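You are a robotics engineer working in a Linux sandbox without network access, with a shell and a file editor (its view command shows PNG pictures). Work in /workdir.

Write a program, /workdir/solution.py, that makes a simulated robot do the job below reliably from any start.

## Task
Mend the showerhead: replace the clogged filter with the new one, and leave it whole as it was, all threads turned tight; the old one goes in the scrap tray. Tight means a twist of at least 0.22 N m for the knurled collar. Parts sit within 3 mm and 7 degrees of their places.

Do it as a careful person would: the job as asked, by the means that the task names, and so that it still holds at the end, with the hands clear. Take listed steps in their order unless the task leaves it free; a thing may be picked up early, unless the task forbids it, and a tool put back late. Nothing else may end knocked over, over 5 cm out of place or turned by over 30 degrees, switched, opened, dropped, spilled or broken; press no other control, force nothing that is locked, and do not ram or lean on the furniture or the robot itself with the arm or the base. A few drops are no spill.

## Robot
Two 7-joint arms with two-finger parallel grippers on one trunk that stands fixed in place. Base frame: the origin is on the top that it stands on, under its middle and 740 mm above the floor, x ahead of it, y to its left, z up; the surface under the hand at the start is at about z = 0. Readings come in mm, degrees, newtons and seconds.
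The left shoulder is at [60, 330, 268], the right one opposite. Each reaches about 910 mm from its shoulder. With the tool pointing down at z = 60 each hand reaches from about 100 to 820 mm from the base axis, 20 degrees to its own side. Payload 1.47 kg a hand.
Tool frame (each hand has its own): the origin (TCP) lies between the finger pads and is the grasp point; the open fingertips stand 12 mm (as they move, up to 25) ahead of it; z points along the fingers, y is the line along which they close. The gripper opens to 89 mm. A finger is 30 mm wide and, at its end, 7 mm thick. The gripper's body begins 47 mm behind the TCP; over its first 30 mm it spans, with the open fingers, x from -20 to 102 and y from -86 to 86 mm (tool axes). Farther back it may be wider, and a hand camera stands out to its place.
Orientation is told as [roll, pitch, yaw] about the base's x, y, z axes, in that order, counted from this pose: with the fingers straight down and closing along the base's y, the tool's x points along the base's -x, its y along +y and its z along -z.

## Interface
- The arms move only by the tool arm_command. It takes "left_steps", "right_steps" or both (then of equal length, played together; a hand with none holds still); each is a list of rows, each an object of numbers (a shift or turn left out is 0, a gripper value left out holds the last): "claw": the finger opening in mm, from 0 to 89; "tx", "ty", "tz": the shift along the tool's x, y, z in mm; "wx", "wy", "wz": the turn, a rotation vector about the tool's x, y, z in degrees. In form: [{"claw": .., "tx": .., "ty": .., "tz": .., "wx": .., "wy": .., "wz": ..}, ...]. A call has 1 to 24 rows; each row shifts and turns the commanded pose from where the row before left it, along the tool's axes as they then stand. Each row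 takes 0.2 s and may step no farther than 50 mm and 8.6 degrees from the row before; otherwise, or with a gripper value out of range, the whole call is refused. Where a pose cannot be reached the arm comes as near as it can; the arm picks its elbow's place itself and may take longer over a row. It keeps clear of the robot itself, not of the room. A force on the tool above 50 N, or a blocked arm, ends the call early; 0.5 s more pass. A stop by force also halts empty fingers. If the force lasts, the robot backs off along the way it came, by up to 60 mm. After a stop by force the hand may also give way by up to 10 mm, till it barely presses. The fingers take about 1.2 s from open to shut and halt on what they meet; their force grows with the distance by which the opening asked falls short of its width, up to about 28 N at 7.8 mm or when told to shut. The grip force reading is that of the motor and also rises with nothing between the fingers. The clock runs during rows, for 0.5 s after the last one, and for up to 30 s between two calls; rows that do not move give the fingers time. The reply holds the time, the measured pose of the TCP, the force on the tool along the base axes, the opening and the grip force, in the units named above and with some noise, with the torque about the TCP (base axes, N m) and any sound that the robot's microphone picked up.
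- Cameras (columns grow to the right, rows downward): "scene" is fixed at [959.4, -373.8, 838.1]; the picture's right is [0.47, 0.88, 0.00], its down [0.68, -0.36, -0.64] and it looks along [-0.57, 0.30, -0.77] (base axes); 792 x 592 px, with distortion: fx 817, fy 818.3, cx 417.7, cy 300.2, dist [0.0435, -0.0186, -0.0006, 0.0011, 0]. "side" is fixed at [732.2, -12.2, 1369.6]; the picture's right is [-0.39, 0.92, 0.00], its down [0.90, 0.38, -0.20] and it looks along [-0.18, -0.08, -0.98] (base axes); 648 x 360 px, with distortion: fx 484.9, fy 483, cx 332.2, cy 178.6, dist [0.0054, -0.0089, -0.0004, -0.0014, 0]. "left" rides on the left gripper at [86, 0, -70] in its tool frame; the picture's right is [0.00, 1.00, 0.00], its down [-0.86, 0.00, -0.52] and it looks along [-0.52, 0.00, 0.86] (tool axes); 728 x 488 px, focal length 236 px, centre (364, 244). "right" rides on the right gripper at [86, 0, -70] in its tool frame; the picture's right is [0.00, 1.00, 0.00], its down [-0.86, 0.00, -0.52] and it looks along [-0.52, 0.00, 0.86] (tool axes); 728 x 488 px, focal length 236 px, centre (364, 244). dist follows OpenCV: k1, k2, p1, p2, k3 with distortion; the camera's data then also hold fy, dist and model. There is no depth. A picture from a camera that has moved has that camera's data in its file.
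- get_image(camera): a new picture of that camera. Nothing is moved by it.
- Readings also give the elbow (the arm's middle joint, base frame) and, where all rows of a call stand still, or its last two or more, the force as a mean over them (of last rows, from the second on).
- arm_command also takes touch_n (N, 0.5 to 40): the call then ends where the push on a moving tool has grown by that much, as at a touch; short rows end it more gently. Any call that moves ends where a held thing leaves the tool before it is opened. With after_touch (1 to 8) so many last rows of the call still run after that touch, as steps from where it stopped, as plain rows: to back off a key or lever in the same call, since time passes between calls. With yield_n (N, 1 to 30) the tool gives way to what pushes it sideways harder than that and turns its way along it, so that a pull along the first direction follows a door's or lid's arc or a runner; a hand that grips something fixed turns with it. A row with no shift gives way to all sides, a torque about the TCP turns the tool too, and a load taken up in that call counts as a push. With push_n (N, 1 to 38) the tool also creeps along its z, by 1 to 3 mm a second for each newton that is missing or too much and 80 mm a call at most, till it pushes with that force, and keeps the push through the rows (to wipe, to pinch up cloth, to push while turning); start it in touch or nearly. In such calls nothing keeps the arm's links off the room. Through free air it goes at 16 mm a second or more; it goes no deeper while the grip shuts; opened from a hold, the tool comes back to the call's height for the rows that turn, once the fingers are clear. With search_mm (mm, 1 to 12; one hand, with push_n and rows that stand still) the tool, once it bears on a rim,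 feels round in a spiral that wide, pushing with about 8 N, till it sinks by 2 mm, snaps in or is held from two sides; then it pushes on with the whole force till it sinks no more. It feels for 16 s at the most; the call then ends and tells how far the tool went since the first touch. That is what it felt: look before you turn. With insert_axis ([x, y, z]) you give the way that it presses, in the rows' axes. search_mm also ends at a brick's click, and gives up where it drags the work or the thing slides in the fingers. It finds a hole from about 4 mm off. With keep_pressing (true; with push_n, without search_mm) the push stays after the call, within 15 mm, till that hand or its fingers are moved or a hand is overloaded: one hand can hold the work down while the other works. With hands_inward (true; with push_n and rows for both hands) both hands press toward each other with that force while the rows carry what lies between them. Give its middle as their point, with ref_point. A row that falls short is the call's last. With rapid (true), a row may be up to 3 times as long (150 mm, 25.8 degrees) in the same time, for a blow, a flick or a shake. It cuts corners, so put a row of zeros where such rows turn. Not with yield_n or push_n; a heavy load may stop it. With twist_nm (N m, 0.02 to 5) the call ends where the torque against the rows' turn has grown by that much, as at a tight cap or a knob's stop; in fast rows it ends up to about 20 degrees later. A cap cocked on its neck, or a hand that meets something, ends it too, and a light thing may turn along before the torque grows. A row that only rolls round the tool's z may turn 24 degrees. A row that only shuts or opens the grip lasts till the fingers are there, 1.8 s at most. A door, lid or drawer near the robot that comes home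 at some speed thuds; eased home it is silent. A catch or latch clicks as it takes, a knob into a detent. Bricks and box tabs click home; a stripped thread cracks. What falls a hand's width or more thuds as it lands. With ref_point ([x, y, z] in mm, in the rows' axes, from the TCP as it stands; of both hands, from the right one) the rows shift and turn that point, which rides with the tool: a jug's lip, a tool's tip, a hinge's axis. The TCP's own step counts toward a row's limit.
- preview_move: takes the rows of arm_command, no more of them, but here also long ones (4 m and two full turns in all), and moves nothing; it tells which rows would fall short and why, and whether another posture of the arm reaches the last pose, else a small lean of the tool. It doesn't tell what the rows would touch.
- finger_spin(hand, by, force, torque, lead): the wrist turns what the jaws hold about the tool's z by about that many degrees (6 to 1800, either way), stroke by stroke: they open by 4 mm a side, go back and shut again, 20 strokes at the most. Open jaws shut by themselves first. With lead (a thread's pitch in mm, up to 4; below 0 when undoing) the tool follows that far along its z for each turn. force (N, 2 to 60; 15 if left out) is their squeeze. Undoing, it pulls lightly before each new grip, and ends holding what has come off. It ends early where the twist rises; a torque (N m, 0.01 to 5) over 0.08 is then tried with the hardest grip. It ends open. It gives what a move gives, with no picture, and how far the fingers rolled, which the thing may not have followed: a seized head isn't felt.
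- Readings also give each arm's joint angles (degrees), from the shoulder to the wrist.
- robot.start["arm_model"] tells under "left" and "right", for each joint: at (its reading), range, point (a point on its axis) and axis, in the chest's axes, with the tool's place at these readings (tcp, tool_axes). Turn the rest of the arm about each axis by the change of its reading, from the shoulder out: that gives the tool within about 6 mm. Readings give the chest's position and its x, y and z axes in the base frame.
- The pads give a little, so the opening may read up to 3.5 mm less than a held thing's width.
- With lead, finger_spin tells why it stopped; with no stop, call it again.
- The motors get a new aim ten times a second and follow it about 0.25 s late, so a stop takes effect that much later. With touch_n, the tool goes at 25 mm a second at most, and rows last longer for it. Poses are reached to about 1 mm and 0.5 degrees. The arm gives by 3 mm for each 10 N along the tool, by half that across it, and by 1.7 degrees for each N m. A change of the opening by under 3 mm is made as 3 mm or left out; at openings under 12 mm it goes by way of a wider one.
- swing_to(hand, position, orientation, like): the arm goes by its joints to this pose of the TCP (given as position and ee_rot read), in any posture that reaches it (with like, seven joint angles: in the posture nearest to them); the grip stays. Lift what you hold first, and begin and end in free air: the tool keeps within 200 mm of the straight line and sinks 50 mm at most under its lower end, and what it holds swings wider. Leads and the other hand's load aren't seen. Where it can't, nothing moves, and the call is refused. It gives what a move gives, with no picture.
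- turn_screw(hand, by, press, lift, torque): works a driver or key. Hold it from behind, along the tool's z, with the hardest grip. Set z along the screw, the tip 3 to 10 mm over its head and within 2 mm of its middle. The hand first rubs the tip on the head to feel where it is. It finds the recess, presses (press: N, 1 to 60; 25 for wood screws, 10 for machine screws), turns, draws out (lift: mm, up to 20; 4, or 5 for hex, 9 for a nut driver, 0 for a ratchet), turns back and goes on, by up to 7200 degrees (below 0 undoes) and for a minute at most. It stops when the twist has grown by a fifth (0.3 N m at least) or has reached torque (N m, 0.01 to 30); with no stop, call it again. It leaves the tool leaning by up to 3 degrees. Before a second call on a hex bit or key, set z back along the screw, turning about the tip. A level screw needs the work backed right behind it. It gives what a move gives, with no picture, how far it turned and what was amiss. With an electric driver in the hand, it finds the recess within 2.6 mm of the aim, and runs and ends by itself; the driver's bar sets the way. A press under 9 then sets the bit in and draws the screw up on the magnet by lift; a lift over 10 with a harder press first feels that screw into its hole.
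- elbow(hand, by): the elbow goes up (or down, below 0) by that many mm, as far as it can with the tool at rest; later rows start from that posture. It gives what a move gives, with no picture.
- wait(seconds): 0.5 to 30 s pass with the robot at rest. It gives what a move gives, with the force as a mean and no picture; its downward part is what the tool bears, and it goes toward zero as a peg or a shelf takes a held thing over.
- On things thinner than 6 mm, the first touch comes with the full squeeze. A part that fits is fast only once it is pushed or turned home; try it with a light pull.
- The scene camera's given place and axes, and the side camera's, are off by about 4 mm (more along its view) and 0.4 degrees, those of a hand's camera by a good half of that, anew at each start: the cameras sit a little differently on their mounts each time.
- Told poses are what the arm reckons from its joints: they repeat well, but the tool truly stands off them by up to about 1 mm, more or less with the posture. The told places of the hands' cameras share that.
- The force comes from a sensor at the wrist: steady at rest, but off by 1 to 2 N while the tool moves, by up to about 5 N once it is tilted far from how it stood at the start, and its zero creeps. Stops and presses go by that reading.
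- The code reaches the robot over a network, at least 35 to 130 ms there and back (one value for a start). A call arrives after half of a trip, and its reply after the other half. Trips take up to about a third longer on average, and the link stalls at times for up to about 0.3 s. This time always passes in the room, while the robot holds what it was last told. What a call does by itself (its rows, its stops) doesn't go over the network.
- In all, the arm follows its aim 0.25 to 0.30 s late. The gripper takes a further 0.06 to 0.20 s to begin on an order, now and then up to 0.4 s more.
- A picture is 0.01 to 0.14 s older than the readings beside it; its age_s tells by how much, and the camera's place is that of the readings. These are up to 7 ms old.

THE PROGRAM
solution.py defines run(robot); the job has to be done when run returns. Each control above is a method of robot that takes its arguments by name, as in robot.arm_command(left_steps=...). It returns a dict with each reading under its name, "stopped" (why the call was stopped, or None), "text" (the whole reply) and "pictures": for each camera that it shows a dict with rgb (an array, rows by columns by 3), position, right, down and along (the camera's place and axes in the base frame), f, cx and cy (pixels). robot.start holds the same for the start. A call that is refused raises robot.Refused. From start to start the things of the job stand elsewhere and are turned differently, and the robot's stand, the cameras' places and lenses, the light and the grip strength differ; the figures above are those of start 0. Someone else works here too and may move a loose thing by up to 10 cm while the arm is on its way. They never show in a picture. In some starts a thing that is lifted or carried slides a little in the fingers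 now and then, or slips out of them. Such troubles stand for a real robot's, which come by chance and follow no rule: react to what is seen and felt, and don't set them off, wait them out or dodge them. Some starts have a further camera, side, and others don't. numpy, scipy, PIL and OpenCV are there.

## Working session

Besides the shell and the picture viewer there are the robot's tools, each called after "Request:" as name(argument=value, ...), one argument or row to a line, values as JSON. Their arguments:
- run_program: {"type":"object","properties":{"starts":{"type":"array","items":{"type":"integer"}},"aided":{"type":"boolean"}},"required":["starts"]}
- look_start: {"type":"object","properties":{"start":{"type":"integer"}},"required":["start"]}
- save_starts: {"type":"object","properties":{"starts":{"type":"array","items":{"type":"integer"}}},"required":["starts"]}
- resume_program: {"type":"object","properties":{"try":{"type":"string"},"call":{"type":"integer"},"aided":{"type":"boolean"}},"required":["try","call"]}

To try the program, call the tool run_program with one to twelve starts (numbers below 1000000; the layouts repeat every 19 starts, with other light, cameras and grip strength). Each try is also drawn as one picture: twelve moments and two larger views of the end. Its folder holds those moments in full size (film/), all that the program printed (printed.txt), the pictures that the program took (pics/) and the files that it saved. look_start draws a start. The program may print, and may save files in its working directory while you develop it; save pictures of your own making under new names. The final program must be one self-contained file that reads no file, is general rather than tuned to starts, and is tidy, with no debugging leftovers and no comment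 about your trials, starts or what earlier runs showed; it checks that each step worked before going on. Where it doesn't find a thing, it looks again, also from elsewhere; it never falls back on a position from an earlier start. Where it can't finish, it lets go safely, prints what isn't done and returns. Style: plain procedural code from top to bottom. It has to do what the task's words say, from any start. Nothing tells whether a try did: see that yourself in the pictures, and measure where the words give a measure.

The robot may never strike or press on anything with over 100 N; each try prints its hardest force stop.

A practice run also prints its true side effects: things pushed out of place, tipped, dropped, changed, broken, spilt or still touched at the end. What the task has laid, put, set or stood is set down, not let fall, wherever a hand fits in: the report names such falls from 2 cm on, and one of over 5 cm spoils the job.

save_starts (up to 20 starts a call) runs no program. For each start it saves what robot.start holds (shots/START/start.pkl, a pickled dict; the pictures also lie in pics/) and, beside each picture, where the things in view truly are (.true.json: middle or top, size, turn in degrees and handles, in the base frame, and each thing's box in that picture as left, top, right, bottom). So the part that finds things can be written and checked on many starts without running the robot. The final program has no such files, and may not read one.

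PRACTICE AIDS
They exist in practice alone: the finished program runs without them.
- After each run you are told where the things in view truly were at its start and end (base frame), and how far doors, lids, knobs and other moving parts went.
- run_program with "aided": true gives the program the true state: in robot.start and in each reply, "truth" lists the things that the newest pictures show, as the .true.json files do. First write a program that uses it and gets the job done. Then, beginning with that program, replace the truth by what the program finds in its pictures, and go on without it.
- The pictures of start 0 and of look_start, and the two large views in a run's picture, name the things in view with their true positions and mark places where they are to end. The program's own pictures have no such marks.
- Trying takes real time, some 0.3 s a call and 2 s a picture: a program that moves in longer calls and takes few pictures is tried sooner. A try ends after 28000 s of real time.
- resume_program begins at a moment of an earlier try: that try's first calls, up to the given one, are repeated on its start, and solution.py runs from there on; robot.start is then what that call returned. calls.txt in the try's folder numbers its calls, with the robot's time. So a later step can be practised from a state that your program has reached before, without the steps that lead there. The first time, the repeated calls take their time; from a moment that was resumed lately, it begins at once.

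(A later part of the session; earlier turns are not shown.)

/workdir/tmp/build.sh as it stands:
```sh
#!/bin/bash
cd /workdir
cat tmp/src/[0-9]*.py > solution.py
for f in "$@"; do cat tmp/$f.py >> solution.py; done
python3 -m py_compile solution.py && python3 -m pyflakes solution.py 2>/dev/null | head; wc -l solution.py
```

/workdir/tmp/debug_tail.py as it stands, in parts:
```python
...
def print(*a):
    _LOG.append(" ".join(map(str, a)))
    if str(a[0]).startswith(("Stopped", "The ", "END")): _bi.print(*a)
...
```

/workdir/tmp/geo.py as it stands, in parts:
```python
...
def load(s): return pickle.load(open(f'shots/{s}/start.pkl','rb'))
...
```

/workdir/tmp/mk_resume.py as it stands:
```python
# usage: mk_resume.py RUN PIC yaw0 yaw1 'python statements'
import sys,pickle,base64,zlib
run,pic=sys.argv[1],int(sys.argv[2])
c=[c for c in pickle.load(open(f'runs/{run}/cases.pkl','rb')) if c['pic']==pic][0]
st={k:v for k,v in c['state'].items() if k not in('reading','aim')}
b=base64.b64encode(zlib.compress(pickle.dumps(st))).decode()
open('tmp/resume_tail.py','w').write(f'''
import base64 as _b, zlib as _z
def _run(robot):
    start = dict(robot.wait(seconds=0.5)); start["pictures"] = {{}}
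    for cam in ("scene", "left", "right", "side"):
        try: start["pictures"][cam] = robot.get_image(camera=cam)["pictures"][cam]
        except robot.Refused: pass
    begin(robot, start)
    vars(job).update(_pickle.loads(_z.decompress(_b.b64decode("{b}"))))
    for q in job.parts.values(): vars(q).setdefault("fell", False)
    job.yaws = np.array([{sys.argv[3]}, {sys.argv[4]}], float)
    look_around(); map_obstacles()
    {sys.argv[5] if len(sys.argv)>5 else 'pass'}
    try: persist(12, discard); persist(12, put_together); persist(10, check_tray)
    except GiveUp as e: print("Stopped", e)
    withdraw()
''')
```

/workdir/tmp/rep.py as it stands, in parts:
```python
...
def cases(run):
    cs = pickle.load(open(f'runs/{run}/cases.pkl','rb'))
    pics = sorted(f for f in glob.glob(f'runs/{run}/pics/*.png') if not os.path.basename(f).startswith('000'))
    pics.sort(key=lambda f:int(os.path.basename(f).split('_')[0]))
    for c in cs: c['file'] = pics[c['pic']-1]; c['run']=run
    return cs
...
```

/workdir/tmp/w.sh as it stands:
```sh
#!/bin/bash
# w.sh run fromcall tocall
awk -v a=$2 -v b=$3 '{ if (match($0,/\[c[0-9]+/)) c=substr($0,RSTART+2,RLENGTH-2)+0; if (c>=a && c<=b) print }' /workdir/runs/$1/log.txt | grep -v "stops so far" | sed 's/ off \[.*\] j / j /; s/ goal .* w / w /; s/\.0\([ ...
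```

Request:
run_program(
  starts=[504,502],
  aided=true,
)

```text
start 504: the program ran to its end; ended at 575 s after 307 calls; force stops 0; side effects: none; picture: runs/065_start504/film.png
truly, at the start (base frame, mm): new filter middle [194.0, -194.0, 30.0], turned -49.0 degrees; spray face middle [400.0, -75.0, 96.0], turned 0.0 degrees; knurled collar middle [400.0, -75.0, 79.0], turned 0.0 degrees; scrap tray top [649.0, -135.0, 4.0], turned -5.0 degrees; leaflet middle [347.0, 99.0, 133.0], turned -2.0 degrees
truly, at the end (base frame, mm): spray face middle [400.0, -75.0, 96.0], turned 0.0 degrees; knurled collar middle [400.0, -75.0, 79.0], turned 104.0 degrees; clogged filter middle [652.0, -137.0, 34.0], turned 0.0 degrees; scrap tray top [649.0, -135.0, 4.0], turned -5.0 degrees; scrap tray middle [649.0, -135.0, 14.0], turned -5.0 degrees; leaflet middle [347.0, 99.0, 133.0], turned -2.0 degrees; tape measure middle [681.0, 295.0, 33.0], turned 87.0 degrees
The collar is tightened with 0.60 N m.
The new filter is in, the showerhead is whole and tight, and the clogged filter is in the scrap tray.
END [c307 p50 t575] cpu 82

start 502: the program ran to its end; ended at 632 s after 339 calls; force stops 0; side effects: none; picture: runs/065_start502/film.png
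truly, at the start (base frame, mm): new filter middle [216.0, -322.0, 30.0], turned 167.0 degrees; spray face middle [75.0, -100.0, 96.0], turned 90.0 degrees; knurled collar middle [75.0, -100.0, 79.0], turned 90.0 degrees; scrap tray top [196.0, 97.0, 4.0], turned 86.0 degrees; scrap tray middle [196.0, 97.0, 14.0], turned 86.0 degrees
truly, at the end (base frame, mm): spray face middle [75.0, -101.0, 96.0], turned 87.0 degrees; knurled collar middle [75.0, -100.0, 79.0], turned 142.0 degrees; clogged filter middle [192.0, 95.0, 34.0], turned 90.0 degrees; scrap tray top [196.0, 97.0, 4.0], turned 86.0 degrees; scrap tray middle [196.0, 97.0, 14.0], turned 86.0 degrees
The collar is tightened with 0.55 N m.
The new filter is in, the showerhead is whole and tight, and the clogged filter is in the scrap tray.
END [c339 p50 t632] cpu 97
```

```bash
cd /workdir && sed -n '150,168p' runs/064_start504/calls.txt | tr '\n' ';'; echo; grep -E "hand|head" runs/065_start504/log.txt | head -4 | cut -c1-160; python3 - <<'EOF'
import pickle
C=pickle.load(open('/workdir/runs/065_start504/cases.pkl','rb'))
for c in C: print(c['pic'],c['subject'],{k:p.where for k,p in c['state']['parts'].items()}) if 20<c['pic']<30 else None
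EOF
```

```text
150 298.0 s elbow;151 299.1 s wait;152 299.2 s get_image;153 305.4 s preview_move;154 308.1 s arm_command;155 309.0 s preview_move;156 312.4 s arm_command;157 313.6 s elbow;158 313.6 s get_image;159 314.1 s get_image;160 314.4 s get_image;161 314.7 s get_image;162 318.7 s arm_command;163 320.5 s preview_move;164 321.9 s arm_command;165 322.8 s preview_move;166 324.3 s arm_command;167 324.4 s get_image;168 324.8 s get_image;
   head [398.8, -82.5, 0.0] tray [650.0, -138.0, -5.0] leaflet [350.0, 97.5, -1.2] ['scene', 'right', 'left', 'side']
== [c15 p8 t20] choose_hand [] cpu 15
   hand right [160. 280.] [100.0, 340.0]
   head [399.8, -75.1, 0.0] error [85.28, 1.56, -69.22] [0.74, 0.81, 0.81, 0.81, 0.85] TRUE [400.0, -75.0, 96.0] tilt 0 yaw 0.0
21 disc {'collar': 'table', 'face': 'table', 'disc': 'table', 'old filter': 'head', 'new filter': 'table'}
22 old filter {'collar': 'table', 'face': 'table', 'disc': 'table', 'old filter': 'head', 'new filter': 'table'}
23 old filter {'collar': 'table', 'face': 'table', 'disc': 'table', 'old filter': 'hand', 'new filter': 'table'}
24 old filter {'collar': 'table', 'face': 'table', 'disc': 'table', 'old filter': 'tray', 'new filter': 'table'}
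25 new filter {'collar': 'table', 'face': 'table', 'disc': 'table', 'old filter': 'tray', 'new filter': 'table'}
26 new filter {'collar': 'table', 'face': 'table', 'disc': 'table', 'old filter': 'tray', 'new filter': 'table'}
27 new filter {'collar': 'table', 'face': 'table', 'disc': 'table', 'old filter': 'tray', 'new filter': 'hand'}
28 new filter {'collar': 'table', 'face': 'table', 'disc': 'table', 'old filter': 'tray', 'new filter': 'hand'}
29 new filter {'collar': 'table', 'face': 'table', 'disc': 'table', 'old filter': 'tray', 'new filter': 'hand'}
```

```bash
cd /workdir && python3 tmp/mk_resume.py 065_start504 25 160 280 'P=job.parts; P["disc"].centre,P["face"].centre,P["collar"].centre=np.array([256,-99,4.5]),np.array([376,-194,15.2]),np.array([496,-171,10.2]); p=P["new filter"]; p.where,p.misses,p.searches="lost",[p.centre],0' && tmp/build.sh debug_tail resume_tail
```

```text
1941 solution.py
```

Request:
resume_program(
  try="064_start504",
  call=152,
  aided=true,
)

```text
start 504: the program ran to its end; ended at 606 s after 179 calls; force stops 0; side effects: none; picture: runs/066_start504/film.png
truly, at the start (base frame, mm): new filter middle [194.0, -194.0, 30.0], turned -49.0 degrees; spray face middle [400.0, -75.0, 96.0], turned 0.0 degrees; knurled collar middle [400.0, -75.0, 79.0], turned 0.0 degrees; scrap tray top [649.0, -135.0, 4.0], turned -5.0 degrees; leaflet middle [347.0, 99.0, 133.0], turned -2.0 degrees
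truly, at the end (base frame, mm): spray face middle [400.0, -75.0, 96.0], turned 0.0 degrees; knurled collar middle [400.0, -75.0, 79.0], turned 105.0 degrees; clogged filter middle [651.0, -138.0, 34.0], turned 0.0 degrees; scrap tray top [649.0, -135.0, 4.0], turned -5.0 degrees; scrap tray middle [649.0, -135.0, 14.0], turned -5.0 degrees; leaflet middle [347.0, 99.0, 133.0], turned -2.0 degrees; tape measure middle [681.0, 295.0, 33.0], turned 87.0 degrees
truly, parts that move: small spray bottle trigger turns from 0 (shut) to 20 (open) degrees: -0 at the start, -0 to -0 on the way, -0 at the end
The collar is tightened with 0.46 N m.
END [c179 p39 t606] cpu 44
```

```bash
cd /workdir && tmp/w.sh 066_start504 0 62 200
```

```text
== [c9 p8 t300] discard [] cpu 2
== [c9 p8 t300] put_together [] cpu 2
spot [c13 p12 t300] new filter 0.6 ([146,-273,30],[0,0,1])
travel [c17 p12 t310] right [253,-183,125,0,0,220] j [-131,41,166,169,-12,52,6] elb 44
sight [c19 p13 t312] new filter right [0.72] table [145.5,-262.9,30] [-0,0.01,1] TRUE [147,-261,30] tilt 0 yaw -52.0
travel [c23 p13 t321] right [148,-261,108,0,-30,220] j [-135,37,173,170,-4,78,3] elb 21
sight [c25 p14 t322] new filter right [0.75] table [145.6,-261.5,30] [0.01,0,1] TRUE [147,-261,30] tilt 0 yaw -52.0
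move [c27 p14 t326] False [148.7,-259.9,68.2,-0.1,-30.1,-140] w 53.5 
sight [c29 p15 t328] new filter right [0.8] table [145.6,-261.8,30.1] [0.01,0.01,1] TRUE [147,-261,30] tilt 0 yaw -52.0
travel [c34 p15 t337] right [368,-102,196,0,-30,-140] j [-111,-12,146,109,4,90,-7] elb 29
grip  [c36 p16 t338] new filter [0.64,0.64] in hand [16,-0.1,35] -29.5 change [0,-0.1,-0] -> [365.4,-103.9,157.4] TRUE [367,-103,157] tilt 0 yaw -52.0
move [c38 p16 t344] True [402.4,-73,147.3,0.2,-29.5,-140.1] w 34.1 [399.9,-75.2,109]
move [c39 p16 t346] False [402.9,-73.1,156.6,0.2,-29.4,-140.1] w 34.1 [400.4,-75.2,118.3]
travel [c42 p16 t349] right [368,-102,196,0,-30,-140] j [-107,-12,142,110,4,90,-8] elb 33
grip  [c44 p17 t350] new filter [0.63,0.63] in hand [15.8,-0.1,35.3] -29.5 change [-0.2,0,0.3] -> [365.1,-104.3,156.8] TRUE [367,-103,157] tilt 0 yaw -52.0
move [c46 p17 t356] True [402.4,-73.3,146.6,0.2,-29.5,-140.1] w 34.1 [399.6,-75.7,108.1]
move [c47 p17 t358] False [403.1,-72.6,156.6,0.2,-29.4,-140.1] w 34.1 [400.4,-74.9,118.1]
travel [c50 p17 t361] right [368,-102,197,0,-30,-140] j [-105,-13,139,109,5,90,-8] elb 36
grip  [c52 p18 t362] new filter [0.64,0.64] in hand [15.4,-0.1,35.7] -29.5 change [-0.3,-0,0.4] -> [364.8,-104.5,157.3] TRUE [367,-103,158] tilt 1 yaw -52.0
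move [c54 p18 t372] True [402.2,-73.9,112.4,0.2,-29.4,-140.1] w 34.1 [399.1,-76.5,73.7]
sight [c57 p19 t375] new filter right [0.83] head [399.1,-76.6,74.1] [0.01,-0,1] TRUE [401,-75,74] tilt 0 yaw -52.0
travel [c61 p19 t380] right [256,-99,97,0,0,-140] j [-102,22,150,160,-17,40,22] elb 57
```

View /workdir/runs/066_start504/film.png

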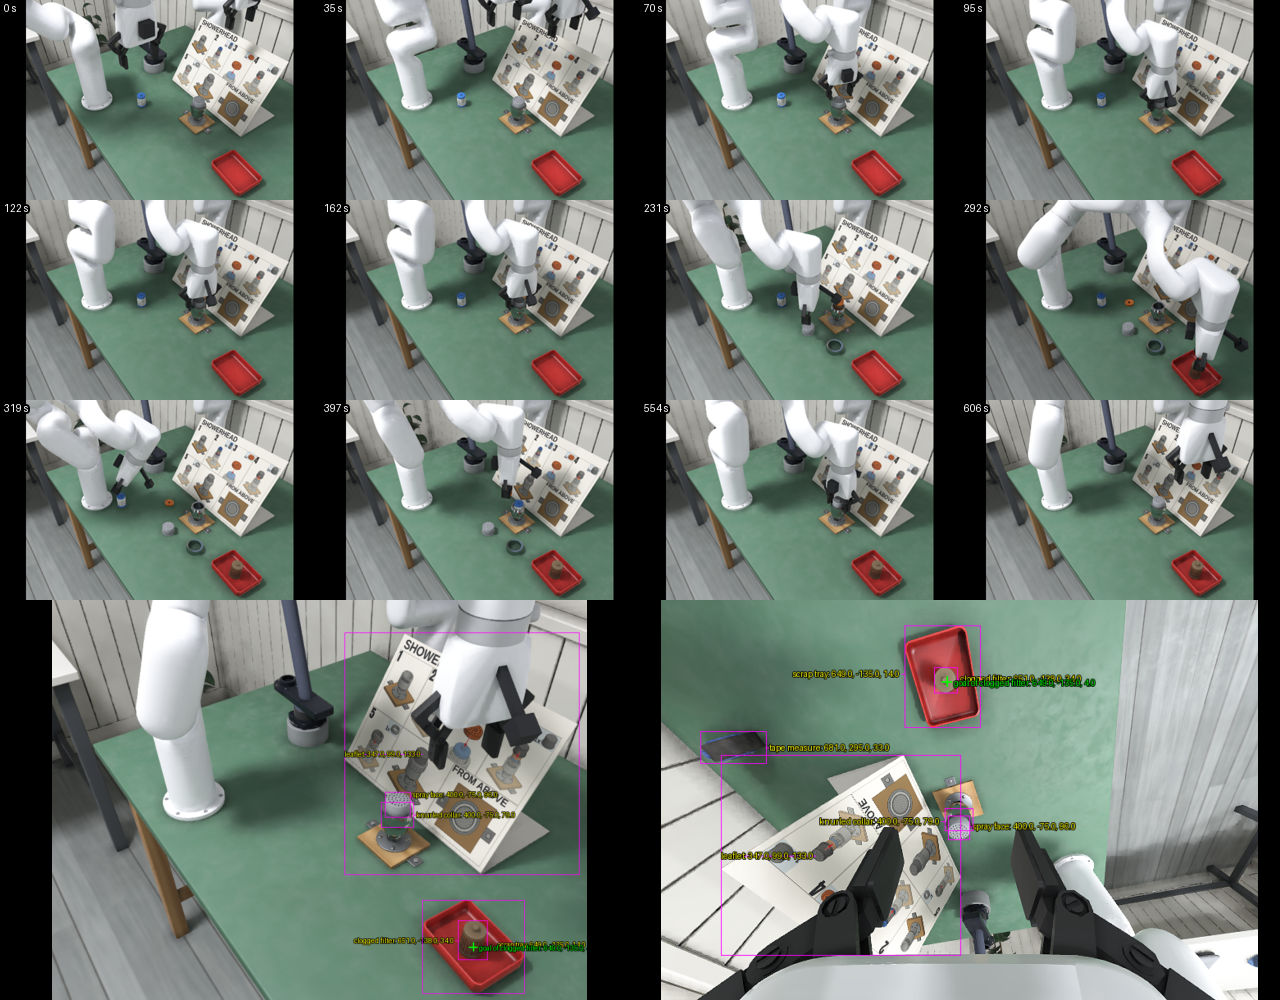

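```bash
cd /workdir && (timeout 575 sh -c 'python3 tmp/mc_moved.py disc 12 0; python3 tmp/mc_moved.py face 8 0' > tmp/o1.txt 2>&1 & timeout 575 sh -c 'python3 tmp/mc_moved.py disc 12 1; python3 tmp/mc_moved.py face 8 1' > tmp/o2.txt 2>&1; wait); cat tmp/o1.txt tmp/o2.txt | wc -l; grep -nE "NO|Error|Trace|view[123]|grasp [0-9]{2,}" tmp/o1.txt tmp/o2.txt | awk '!/grasp [12][0-9] / || /NO/'
```

```text
380
tmp/o1.txt:26:4 [227.0, 139.0] oldview view0 0 grasp 72 right pitch 0
tmp/o1.txt:81:12 [151.0, 258.0] NOOLDVIEW view0 -70 grasp 29 right pitch -30
tmp/o1.txt:83:12 [163.0, 288.0] NOOLDVIEW view0 -70 grasp 105 left pitch -30
tmp/o1.txt:84:12 [86.0, 210.0] oldview view0 -70 grasp 86 left pitch 30
tmp/o1.txt:85:14 [115.0, 240.0] NOOLDVIEW view0 -70 NOGRASP slide True
tmp/o1.txt:90:14 [144.0, 264.0] NOOLDVIEW view0 -70 NOGRASP slide False
tmp/o1.txt:96:14 [120.0, 250.0] NOOLDVIEW view0 -70 NOGRASP slide True
tmp/o1.txt:174:12 [163.0, 311.0] NOOLDVIEW view0 -70 grasp 97 left pitch -40
tmp/o1.txt:177:14 [19.0, 192.0] oldview view0 -70 grasp 81 left pitch 30
tmp/o1.txt:183:14 [48.0, 216.0] NOOLDVIEW view0 -70 grasp 82 left pitch 30
tmp/o2.txt:2:1 [1.0, -81.0] oldview view0 -70 grasp 84 right pitch -15
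tmp/o2.txt:8:1 [63.0, -227.0] NOOLDVIEW view0 -70 grasp 100 right pitch -40
tmp/o2.txt:10:1 [92.0, -210.0] oldview view0 -70 grasp 31 left pitch -30
tmp/o2.txt:14:3 [-1.0, 77.0] oldview view0 -70 grasp 83 left pitch -15
tmp/o2.txt:20:3 [39.0, 70.0] oldview view0 -70 NOGRASP slide True
tmp/o2.txt:21:3 [55.0, 203.0] oldview view0 -70 grasp 82 left pitch 30
tmp/o2.txt:24:3 [-4.0, 73.0] oldview view0 -70 NOGRASP slide True
```

```bash
cd /workdir && tmp/build.sh && awk 'length>120' solution.py | wc -l && cp solution.py tmp/final_candidate5.py && md5sum solution.py && grep -n "def viewpoints" -A34 solution.py
```

```text
1821 solution.py
0
f0bd5049fe861cfb7e2880657626ff6a  solution.py
1117:def viewpoints(name):
1118-    """Poses above or beside a part from which a hand's camera sees it from close by: (hand, pose), the best first."""
1119-    part, yaws, options = job.parts[name], np.arange(0, 360, 20), []
1120-    for hand in [job.hand] if part.where == "head" else SHOULDER:
1121-        for ahead, up in ((0, 25), (0, 80), (60, 50), (-70, 25), (-140, 50)):
1122-            poses = poses_at(part.centre + ahead * heading(yaws), 0, yaws)
1123-            poses[:, 2] = clear_height(poses) + up
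1124-            costs = pose_costs(hand, poses, 76) + (abs(ahead) + up) / 10 + 2 * (hand != job.hand)
1125-            costs += abs(wrapped(yaws - job.aim[hand][5] - 100 * (part.searches - 1))) / 60
1126-            costs += 12 * screened(name, hand, poses)
1127-            if part.where != "head" and clear_height(part.centre) > 100:
1128-                costs += abs(wrapped(yaws - bearing(job.head - part.centre))) / 30
1129-            options.append((costs.min(), hand, poses[costs.argmin()]))
1130-    return [(hand, pose) for cost, hand, pose in sorted(options, key=lambda option: option[0]) if cost < BLOCKED]
1131-
1132-
1133-def inspect(name, least):
1134-    """Whether a part shows, to a hand that goes close to it, at the place where it is taken to be."""
1135-    part = job.parts[name]
1136-    for hand, pose in viewpoints(name)[:4]:
1137-        try:
1138-            set_jaws(hand, 76)
1139-            travel(hand, pose)
1140-            sight(name, hand, 24, least)
1141-            return True
1142-        except Trouble:
1143-            if part.where == "lost":
1144-                return False
1145-    part.where, part.misses = "lost", part.misses + [part.centre]
1146-    return False
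1147-
1148-
1149-def uncover(name):
1150-    """Puts elsewhere a loose part that lies near where a lost one was missed: it may hide it, or be in the way."""
1151-    misses = np.array(job.parts[name].misses)[:, :2]
```

Request:
run_program(
  starts=[600,601,602,603,604,605,606,607,608,609,610,611],
)

```text
start 600: the program ran to its end; ended at 570 s after 292 calls; force stops 0; side effects: none; picture: runs/067_start600/film.png
truly, at the start (base frame, mm): new filter middle [319.0, 69.0, 30.0], turned -45.0 degrees; spray face middle [225.0, 0.0, 96.0], turned -90.0 degrees; knurled collar middle [225.0, 0.0, 79.0], turned -90.0 degrees; scrap tray top [88.0, -162.0, 4.0], turned -123.0 degrees; leaflet middle [532.0, 22.0, 133.0], turned -84.0 degrees; tape measure middle [595.0, -280.0, 33.0], turned -3.0 degrees
truly, at the end (base frame, mm): spray face middle [225.0, 0.0, 96.0], turned -90.0 degrees; knurled collar middle [225.0, 0.0, 79.0], turned 21.0 degrees; clogged filter middle [102.0, -147.0, 34.0], turned -90.0 degrees; scrap tray top [88.0, -162.0, 4.0], turned -123.0 degrees; leaflet middle [532.0, 22.0, 133.0], turned -84.0 degrees; tape measure middle [595.0, -280.0, 33.0], turned -3.0 degrees; small spray bottle middle [635.0, -540.0, 112.0], turned -110.0 degrees
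truly, parts that move: small spray bottle trigger turns from 0 (shut) to 20 (open) degrees: -0 at the start, -0 to -0 on the way, -0 at the end
The collar is tightened with 0.47 N m.
The new filter is in, the showerhead is whole and tight, and the clogged filter is in the scrap tray.

start 601: the program ran to its end; ended at 702 s after 379 calls; force stops 0; side effects: none; picture: runs/067_start601/film.png
truly, at the start (base frame, mm): new filter middle [367.0, 342.0, 30.0], turned -140.0 degrees; spray face middle [301.0, 194.0, 96.0], turned -135.0 degrees; knurled collar middle [301.0, 194.0, 79.0], turned -135.0 degrees; scrap tray top [132.0, 78.0, 4.0], turned -137.0 degrees; leaflet middle [485.0, 61.0, 133.0], turned -140.0 degrees; scrap tray middle [132.0, 78.0, 14.0], turned -137.0 degrees; tape measure middle [364.0, -265.0, 33.0], turned -48.0 degrees
truly, at the end (base frame, mm): spray face middle [301.0, 194.0, 96.0], turned -149.0 degrees; knurled collar middle [301.0, 194.0, 79.0], turned -24.0 degrees; clogged filter middle [135.0, 81.0, 34.0], turned -139.0 degrees; scrap tray top [132.0, 78.0, 4.0], turned -137.0 degrees; leaflet middle [485.0, 61.0, 133.0], turned -140.0 degrees; tape measure middle [364.0, -265.0, 33.0], turned -48.0 degrees; scrap tray middle [132.0, 78.0, 14.0], turned -137.0 degrees
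truly, parts that move: small spray bottle trigger turns from 0 (shut) to 20 (open) degrees: -0 at the start, -0 to -0 on the way, -0 at the end
Trouble: the disc slipped out of the fingers.
Trouble: the disc was not between the jaws.
The collar is tightened with 0.52 N m.
The new filter is in, the showerhead is whole and tight, and the clogged filter is in the scrap tray.

start 602: the program ran to its end; ended at 571 s after 304 calls; force stops 0; side effects: none; picture: runs/067_start602/film.png
truly, at the start (base frame, mm): new filter middle [167.0, -162.0, 30.0], turned -67.0 degrees; spray face middle [500.0, -75.0, 96.0], turned 0.0 degrees; knurled collar middle [500.0, -75.0, 79.0], turned 0.0 degrees; scrap tray top [751.0, -78.0, 4.0], turned 20.0 degrees; leaflet middle [457.0, 165.0, 133.0], turned 13.0 degrees
truly, at the end (base frame, mm): spray face middle [500.0, -75.0, 96.0], turned -4.0 degrees; knurled collar middle [500.0, -75.0, 79.0], turned 112.0 degrees; clogged filter middle [756.0, -78.0, 34.0], turned 0.0 degrees; scrap tray top [751.0, -78.0, 4.0], turned 20.0 degrees; leaflet middle [457.0, 165.0, 133.0], turned 13.0 degrees; tape measure middle [781.0, 295.0, 33.0], turned 87.0 degrees; scrap tray middle [751.0, -78.0, 14.0], turned 20.0 degrees; small spray bottle trigger middle [1011.0, 345.0, 180.0], turned to -0.0 degrees (shut 0.0, open 20.0)
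truly, parts that move: small spray bottle trigger turns from 0 (shut) to 20 (open) degrees: -0 at the start, -0 to -0 on the way, -0 at the end
The collar is tightened with 0.46 N m.
The new filter is in, the showerhead is whole and tight, and the clogged filter is in the scrap tray.

start 603: the program ran to its end; ended at 581 s after 301 calls; force stops 0; side effects: none; picture: runs/067_start603/film.png
truly, at the start (base frame, mm): new filter middle [272.0, 133.0, 30.0], turned -155.0 degrees; spray face middle [175.0, 50.0, 96.0], turned -90.0 degrees; knurled collar middle [175.0, 50.0, 79.0], turned -90.0 degrees; scrap tray top [172.0, -130.0, 4.0], turned -58.0 degrees; leaflet middle [492.0, 64.0, 133.0], turned -89.0 degrees; tape measure middle [545.0, -230.0, 33.0], turned -3.0 degrees; scrap tray middle [172.0, -130.0, 14.0], turned -58.0 degrees
truly, at the end (base frame, mm): spray face middle [175.0, 50.0, 96.0], turned -110.0 degrees; knurled collar middle [175.0, 50.0, 79.0], turned -8.0 degrees; clogged filter middle [170.0, -131.0, 34.0], turned -90.0 degrees; scrap tray top [172.0, -130.0, 4.0], turned -58.0 degrees; leaflet middle [492.0, 64.0, 133.0], turned -89.0 degrees; scrap tray middle [172.0, -130.0, 14.0], turned -58.0 degrees; tape measure middle [545.0, -230.0, 33.0], turned -3.0 degrees
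truly, parts that move: small spray bottle trigger turns from 0 (shut) to 20 (open) degrees: -0 at the start, -0 to -0 on the way, -0 at the end
The collar is tightened with 0.74 N m.
The new filter is in, the showerhead is whole and tight, and the clogged filter is in the scrap tray.

start 604: the program ran to its end; ended at 595 s after 299 calls; force stops 0; side effects: none; picture: runs/067_start604/film.png
truly, at the start (base frame, mm): new filter middle [94.0, -16.0, 30.0], turned 52.0 degrees; spray face middle [275.0, -250.0, 96.0], turned -90.0 degrees; knurled collar middle [275.0, -250.0, 79.0], turned -90.0 degrees; scrap tray top [237.0, -547.0, 4.0], turned -103.0 degrees; scrap tray middle [237.0, -547.0, 14.0], turned -103.0 degrees; leaflet middle [573.0, -241.0, 133.0], turned -91.0 degrees; tape measure middle [645.0, -530.0, 33.0], turned -3.0 degrees
truly, at the end (base frame, mm): spray face middle [275.0, -250.0, 96.0], turned -90.0 degrees; knurled collar middle [275.0, -250.0, 79.0], turned -95.0 degrees; clogged filter middle [232.0, -550.0, 34.0], turned -90.0 degrees; scrap tray top [237.0, -548.0, 4.0], turned -103.0 degrees; leaflet middle [573.0, -241.0, 133.0], turned -91.0 degrees
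The collar is tightened with 0.53 N m.
The new filter is in, the showerhead is whole and tight, and the clogged filter is in the scrap tray.

start 605: the program ran to its end; ended at 616 s after 327 calls; force stops 0; side effects: none; picture: runs/067_start605/film.png
truly, at the start (base frame, mm): new filter middle [355.0, -132.0, 30.0], turned -26.0 degrees; spray face middle [550.0, -25.0, 96.0], turned 0.0 degrees; knurled collar middle [550.0, -25.0, 79.0], turned 0.0 degrees; scrap tray top [820.0, 81.0, 4.0], turned 8.0 degrees; leaflet middle [475.0, 190.0, 133.0], turned 17.0 degrees
truly, at the end (base frame, mm): spray face middle [551.0, -25.0, 96.0], turned -1.0 degrees; knurled collar middle [550.0, -25.0, 79.0], turned 110.0 degrees; clogged filter middle [832.0, 91.0, 34.0], turned -3.0 degrees; scrap tray top [820.0, 82.0, 4.0], turned 8.0 degrees; leaflet middle [475.0, 190.0, 133.0], turned 17.0 degrees
truly, parts that move: small spray bottle trigger turns from 0 (shut) to 20 (open) degrees: -0 at the start, -0 to -0 on the way, -0 at the end
Trouble: the face was not between the jaws.
The collar is tightened with 0.57 N m.
The new filter is in, the showerhead is whole and tight, and the clogged filter is in the scrap tray.

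start 606: the program ran to its end; ended at 569 s after 296 calls; force stops 0; side effects: none; picture: runs/067_start606/film.png
truly, at the start (base frame, mm): new filter middle [26.0, 92.0, 30.0], turned 103.0 degrees; spray face middle [175.0, 150.0, 96.0], turned -90.0 degrees; knurled collar middle [175.0, 150.0, 79.0], turned -90.0 degrees; scrap tray top [143.0, -60.0, 4.0], turned -72.0 degrees; leaflet middle [495.0, 202.0, 133.0], turned -83.0 degrees; tape measure middle [545.0, -130.0, 33.0], turned -3.0 degrees; scrap tray middle [143.0, -60.0, 14.0], turned -72.0 degrees
truly, at the end (base frame, mm): spray face middle [176.0, 150.0, 96.0], turned -92.0 degrees; knurled collar middle [175.0, 150.0, 79.0], turned 15.0 degrees; clogged filter middle [144.0, -62.0, 34.0], turned -90.0 degrees; scrap tray top [143.0, -60.0, 4.0], turned -72.0 degrees; scrap tray middle [143.0, -60.0, 14.0], turned -72.0 degrees; leaflet middle [495.0, 202.0, 133.0], turned -83.0 degrees; tape measure middle [545.0, -130.0, 33.0], turned -3.0 degrees
truly, parts that move: small spray bottle trigger turns from 0 (shut) to 20 (open) degrees: -0 at the start, -0 to -0 on the way, -0 at the end
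Trouble: the disc slipped out of the fingers.
The collar is tightened with 0.43 N m.
The new filter is in, the showerhead is whole and tight, and the clogged filter is in the scrap tray.

start 607: the program ran to its end; ended at 651 s after 338 calls; force stops 0; side effects: none; picture: runs/067_start607/film.png
truly, at the start (base frame, mm): new filter middle [366.0, -291.0, 30.0], turned 143.0 degrees; spray face middle [400.0, -75.0, 96.0], turned 0.0 degrees; knurled collar middle [400.0, -75.0, 79.0], turned 0.0 degrees; scrap tray top [697.0, 47.0, 4.0], turned -12.0 degrees; leaflet middle [376.0, 107.0, 133.0], turned 0.0 degrees
truly, at the end (base frame, mm): spray face middle [401.0, -75.0, 96.0], turned -3.0 degrees; knurled collar middle [400.0, -75.0, 79.0], turned 105.0 degrees; clogged filter middle [694.0, 46.0, 34.0], turned 40.0 degrees; scrap tray top [697.0, 47.0, 4.0], turned -12.0 degrees; tape measure middle [681.0, 295.0, 33.0], turned 87.0 degrees; leaflet middle [376.0, 107.0, 133.0], turned 0.0 degrees; scrap tray middle [697.0, 47.0, 14.0], turned -12.0 degrees; small spray bottle middle [940.0, 335.0, 112.0], turned -20.0 degrees
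Trouble: the old filter slipped out of the fingers.
Trouble: the old filter slipped out of the fingers.
The collar is tightened with 0.45 N m.
The new filter is in, the showerhead is whole and tight, and the clogged filter is in the scrap tray.

start 608: the program ran to its end; ended at 553 s after 287 calls; force stops 0; side effects: none; picture: runs/067_start608/film.png
truly, at the start (base frame, mm): new filter middle [269.0, -78.0, 30.0], turned 75.0 degrees; spray face middle [400.0, -75.0, 96.0], turned 0.0 degrees; knurled collar middle [400.0, -75.0, 79.0], turned 0.0 degrees; scrap tray top [696.0, -2.0, 4.0], turned -7.0 degrees; leaflet middle [284.0, 122.0, 133.0], turned 6.0 degrees
truly, at the end (base frame, mm): spray face middle [401.0, -75.0, 96.0], turned 0.0 degrees; knurled collar middle [400.0, -75.0, 79.0], turned 104.0 degrees; clogged filter middle [695.0, -3.0, 34.0], turned 20.0 degrees; scrap tray top [696.0, -2.0, 4.0], turned -7.0 degrees; tape measure middle [681.0, 295.0, 33.0], turned 87.0 degrees; scrap tray middle [696.0, -2.0, 14.0], turned -7.0 degrees; leaflet middle [284.0, 122.0, 133.0], turned 6.0 degrees
The collar is tightened with 0.43 N m.
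The new filter is in, the showerhead is whole and tight, and the clogged filter is in the scrap tray.

start 609: the program ran to its end; ended at 550 s after 283 calls; force stops 0; side effects: none; picture: runs/067_start609/film.png
truly, at the start (base frame, mm): new filter middle [210.0, -17.0, 30.0], turned 151.0 degrees; spray face middle [275.0, -250.0, 96.0], turned -90.0 degrees; knurled collar middle [275.0, -250.0, 79.0], turned -90.0 degrees; scrap tray top [257.0, -485.0, 4.0], turned -116.0 degrees; scrap tray middle [257.0, -485.0, 14.0], turned -116.0 degrees; leaflet middle [527.0, -234.0, 133.0], turned -87.0 degrees; tape measure middle [645.0, -530.0, 33.0], turned -3.0 degrees; small spray bottle trigger middle [696.0, -761.0, 180.0], turned to -0.0 degrees (shut 0.0, open 20.0)
truly, at the end (base frame, mm): spray face middle [276.0, -250.0, 96.0], turned -90.0 degrees; knurled collar middle [275.0, -250.0, 79.0], turned 21.0 degrees; clogged filter middle [267.0, -467.0, 34.0], turned -90.0 degrees; scrap tray top [257.0, -485.0, 4.0], turned -116.0 degrees; leaflet middle [527.0, -234.0, 133.0], turned -87.0 degrees
truly, parts that move: small spray bottle trigger turns from 0 (shut) to 20 (open) degrees: -0 at the start, -0 to -0 on the way, -0 at the end
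The collar is tightened with 0.48 N m.
The new filter is in, the showerhead is whole and tight, and the clogged filter is in the scrap tray.

start 610: the program ran to its end; ended at 575 s after 309 calls; force stops 0; side effects: none; picture: runs/067_start610/film.png
truly, at the start (base frame, mm): new filter middle [378.0, -42.0, 30.0], turned 43.0 degrees; spray face middle [500.0, -75.0, 96.0], turned 0.0 degrees; knurled collar middle [500.0, -75.0, 79.0], turned 0.0 degrees; scrap tray top [705.0, -99.0, 4.0], turned 22.0 degrees; leaflet middle [508.0, 167.0, 133.0], turned 7.0 degrees
truly, at the end (base frame, mm): spray face middle [500.0, -75.0, 96.0], turned 0.0 degrees; knurled collar middle [500.0, -75.0, 79.0], turned 109.0 degrees; clogged filter middle [709.0, -93.0, 34.0], turned 0.0 degrees; scrap tray top [705.0, -99.0, 4.0], turned 22.0 degrees; leaflet middle [508.0, 167.0, 133.0], turned 7.0 degrees; scrap tray middle [705.0, -99.0, 14.0], turned 22.0 degrees
The collar is tightened with 0.54 N m.
The new filter is in, the showerhead is whole and tight, and the clogged filter is in the scrap tray.

start 611: the program ran to its end; ended at 603 s after 321 calls; force stops 0; side effects: none; picture: runs/067_start611/film.png
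truly, at the start (base frame, mm): new filter middle [134.0, -16.0, 30.0], turned 70.0 degrees; spray face middle [225.0, 100.0, 96.0], turned -90.0 degrees; knurled collar middle [225.0, 100.0, 79.0], turned -90.0 degrees; scrap tray top [191.0, -160.0, 4.0], turned -115.0 degrees; leaflet middle [507.0, 205.0, 133.0], turned -97.0 degrees; tape measure middle [595.0, -180.0, 33.0], turned -3.0 degrees; scrap tray middle [191.0, -160.0, 14.0], turned -115.0 degrees
truly, at the end (base frame, mm): spray face middle [225.0, 101.0, 96.0], turned -90.0 degrees; knurled collar middle [225.0, 100.0, 79.0], turned 15.0 degrees; clogged filter middle [190.0, -160.0, 34.0], turned -90.0 degrees; scrap tray top [191.0, -160.0, 4.0], turned -115.0 degrees; leaflet middle [507.0, 205.0, 133.0], turned -97.0 degrees; scrap tray middle [191.0, -160.0, 14.0], turned -115.0 degrees; tape measure middle [595.0, -180.0, 33.0], turned -3.0 degrees
Trouble: the disc was not between the jaws.
The collar is tightened with 0.51 N m.
The new filter is in, the showerhead is whole and tight, and the clogged filter is in the scrap tray.
```

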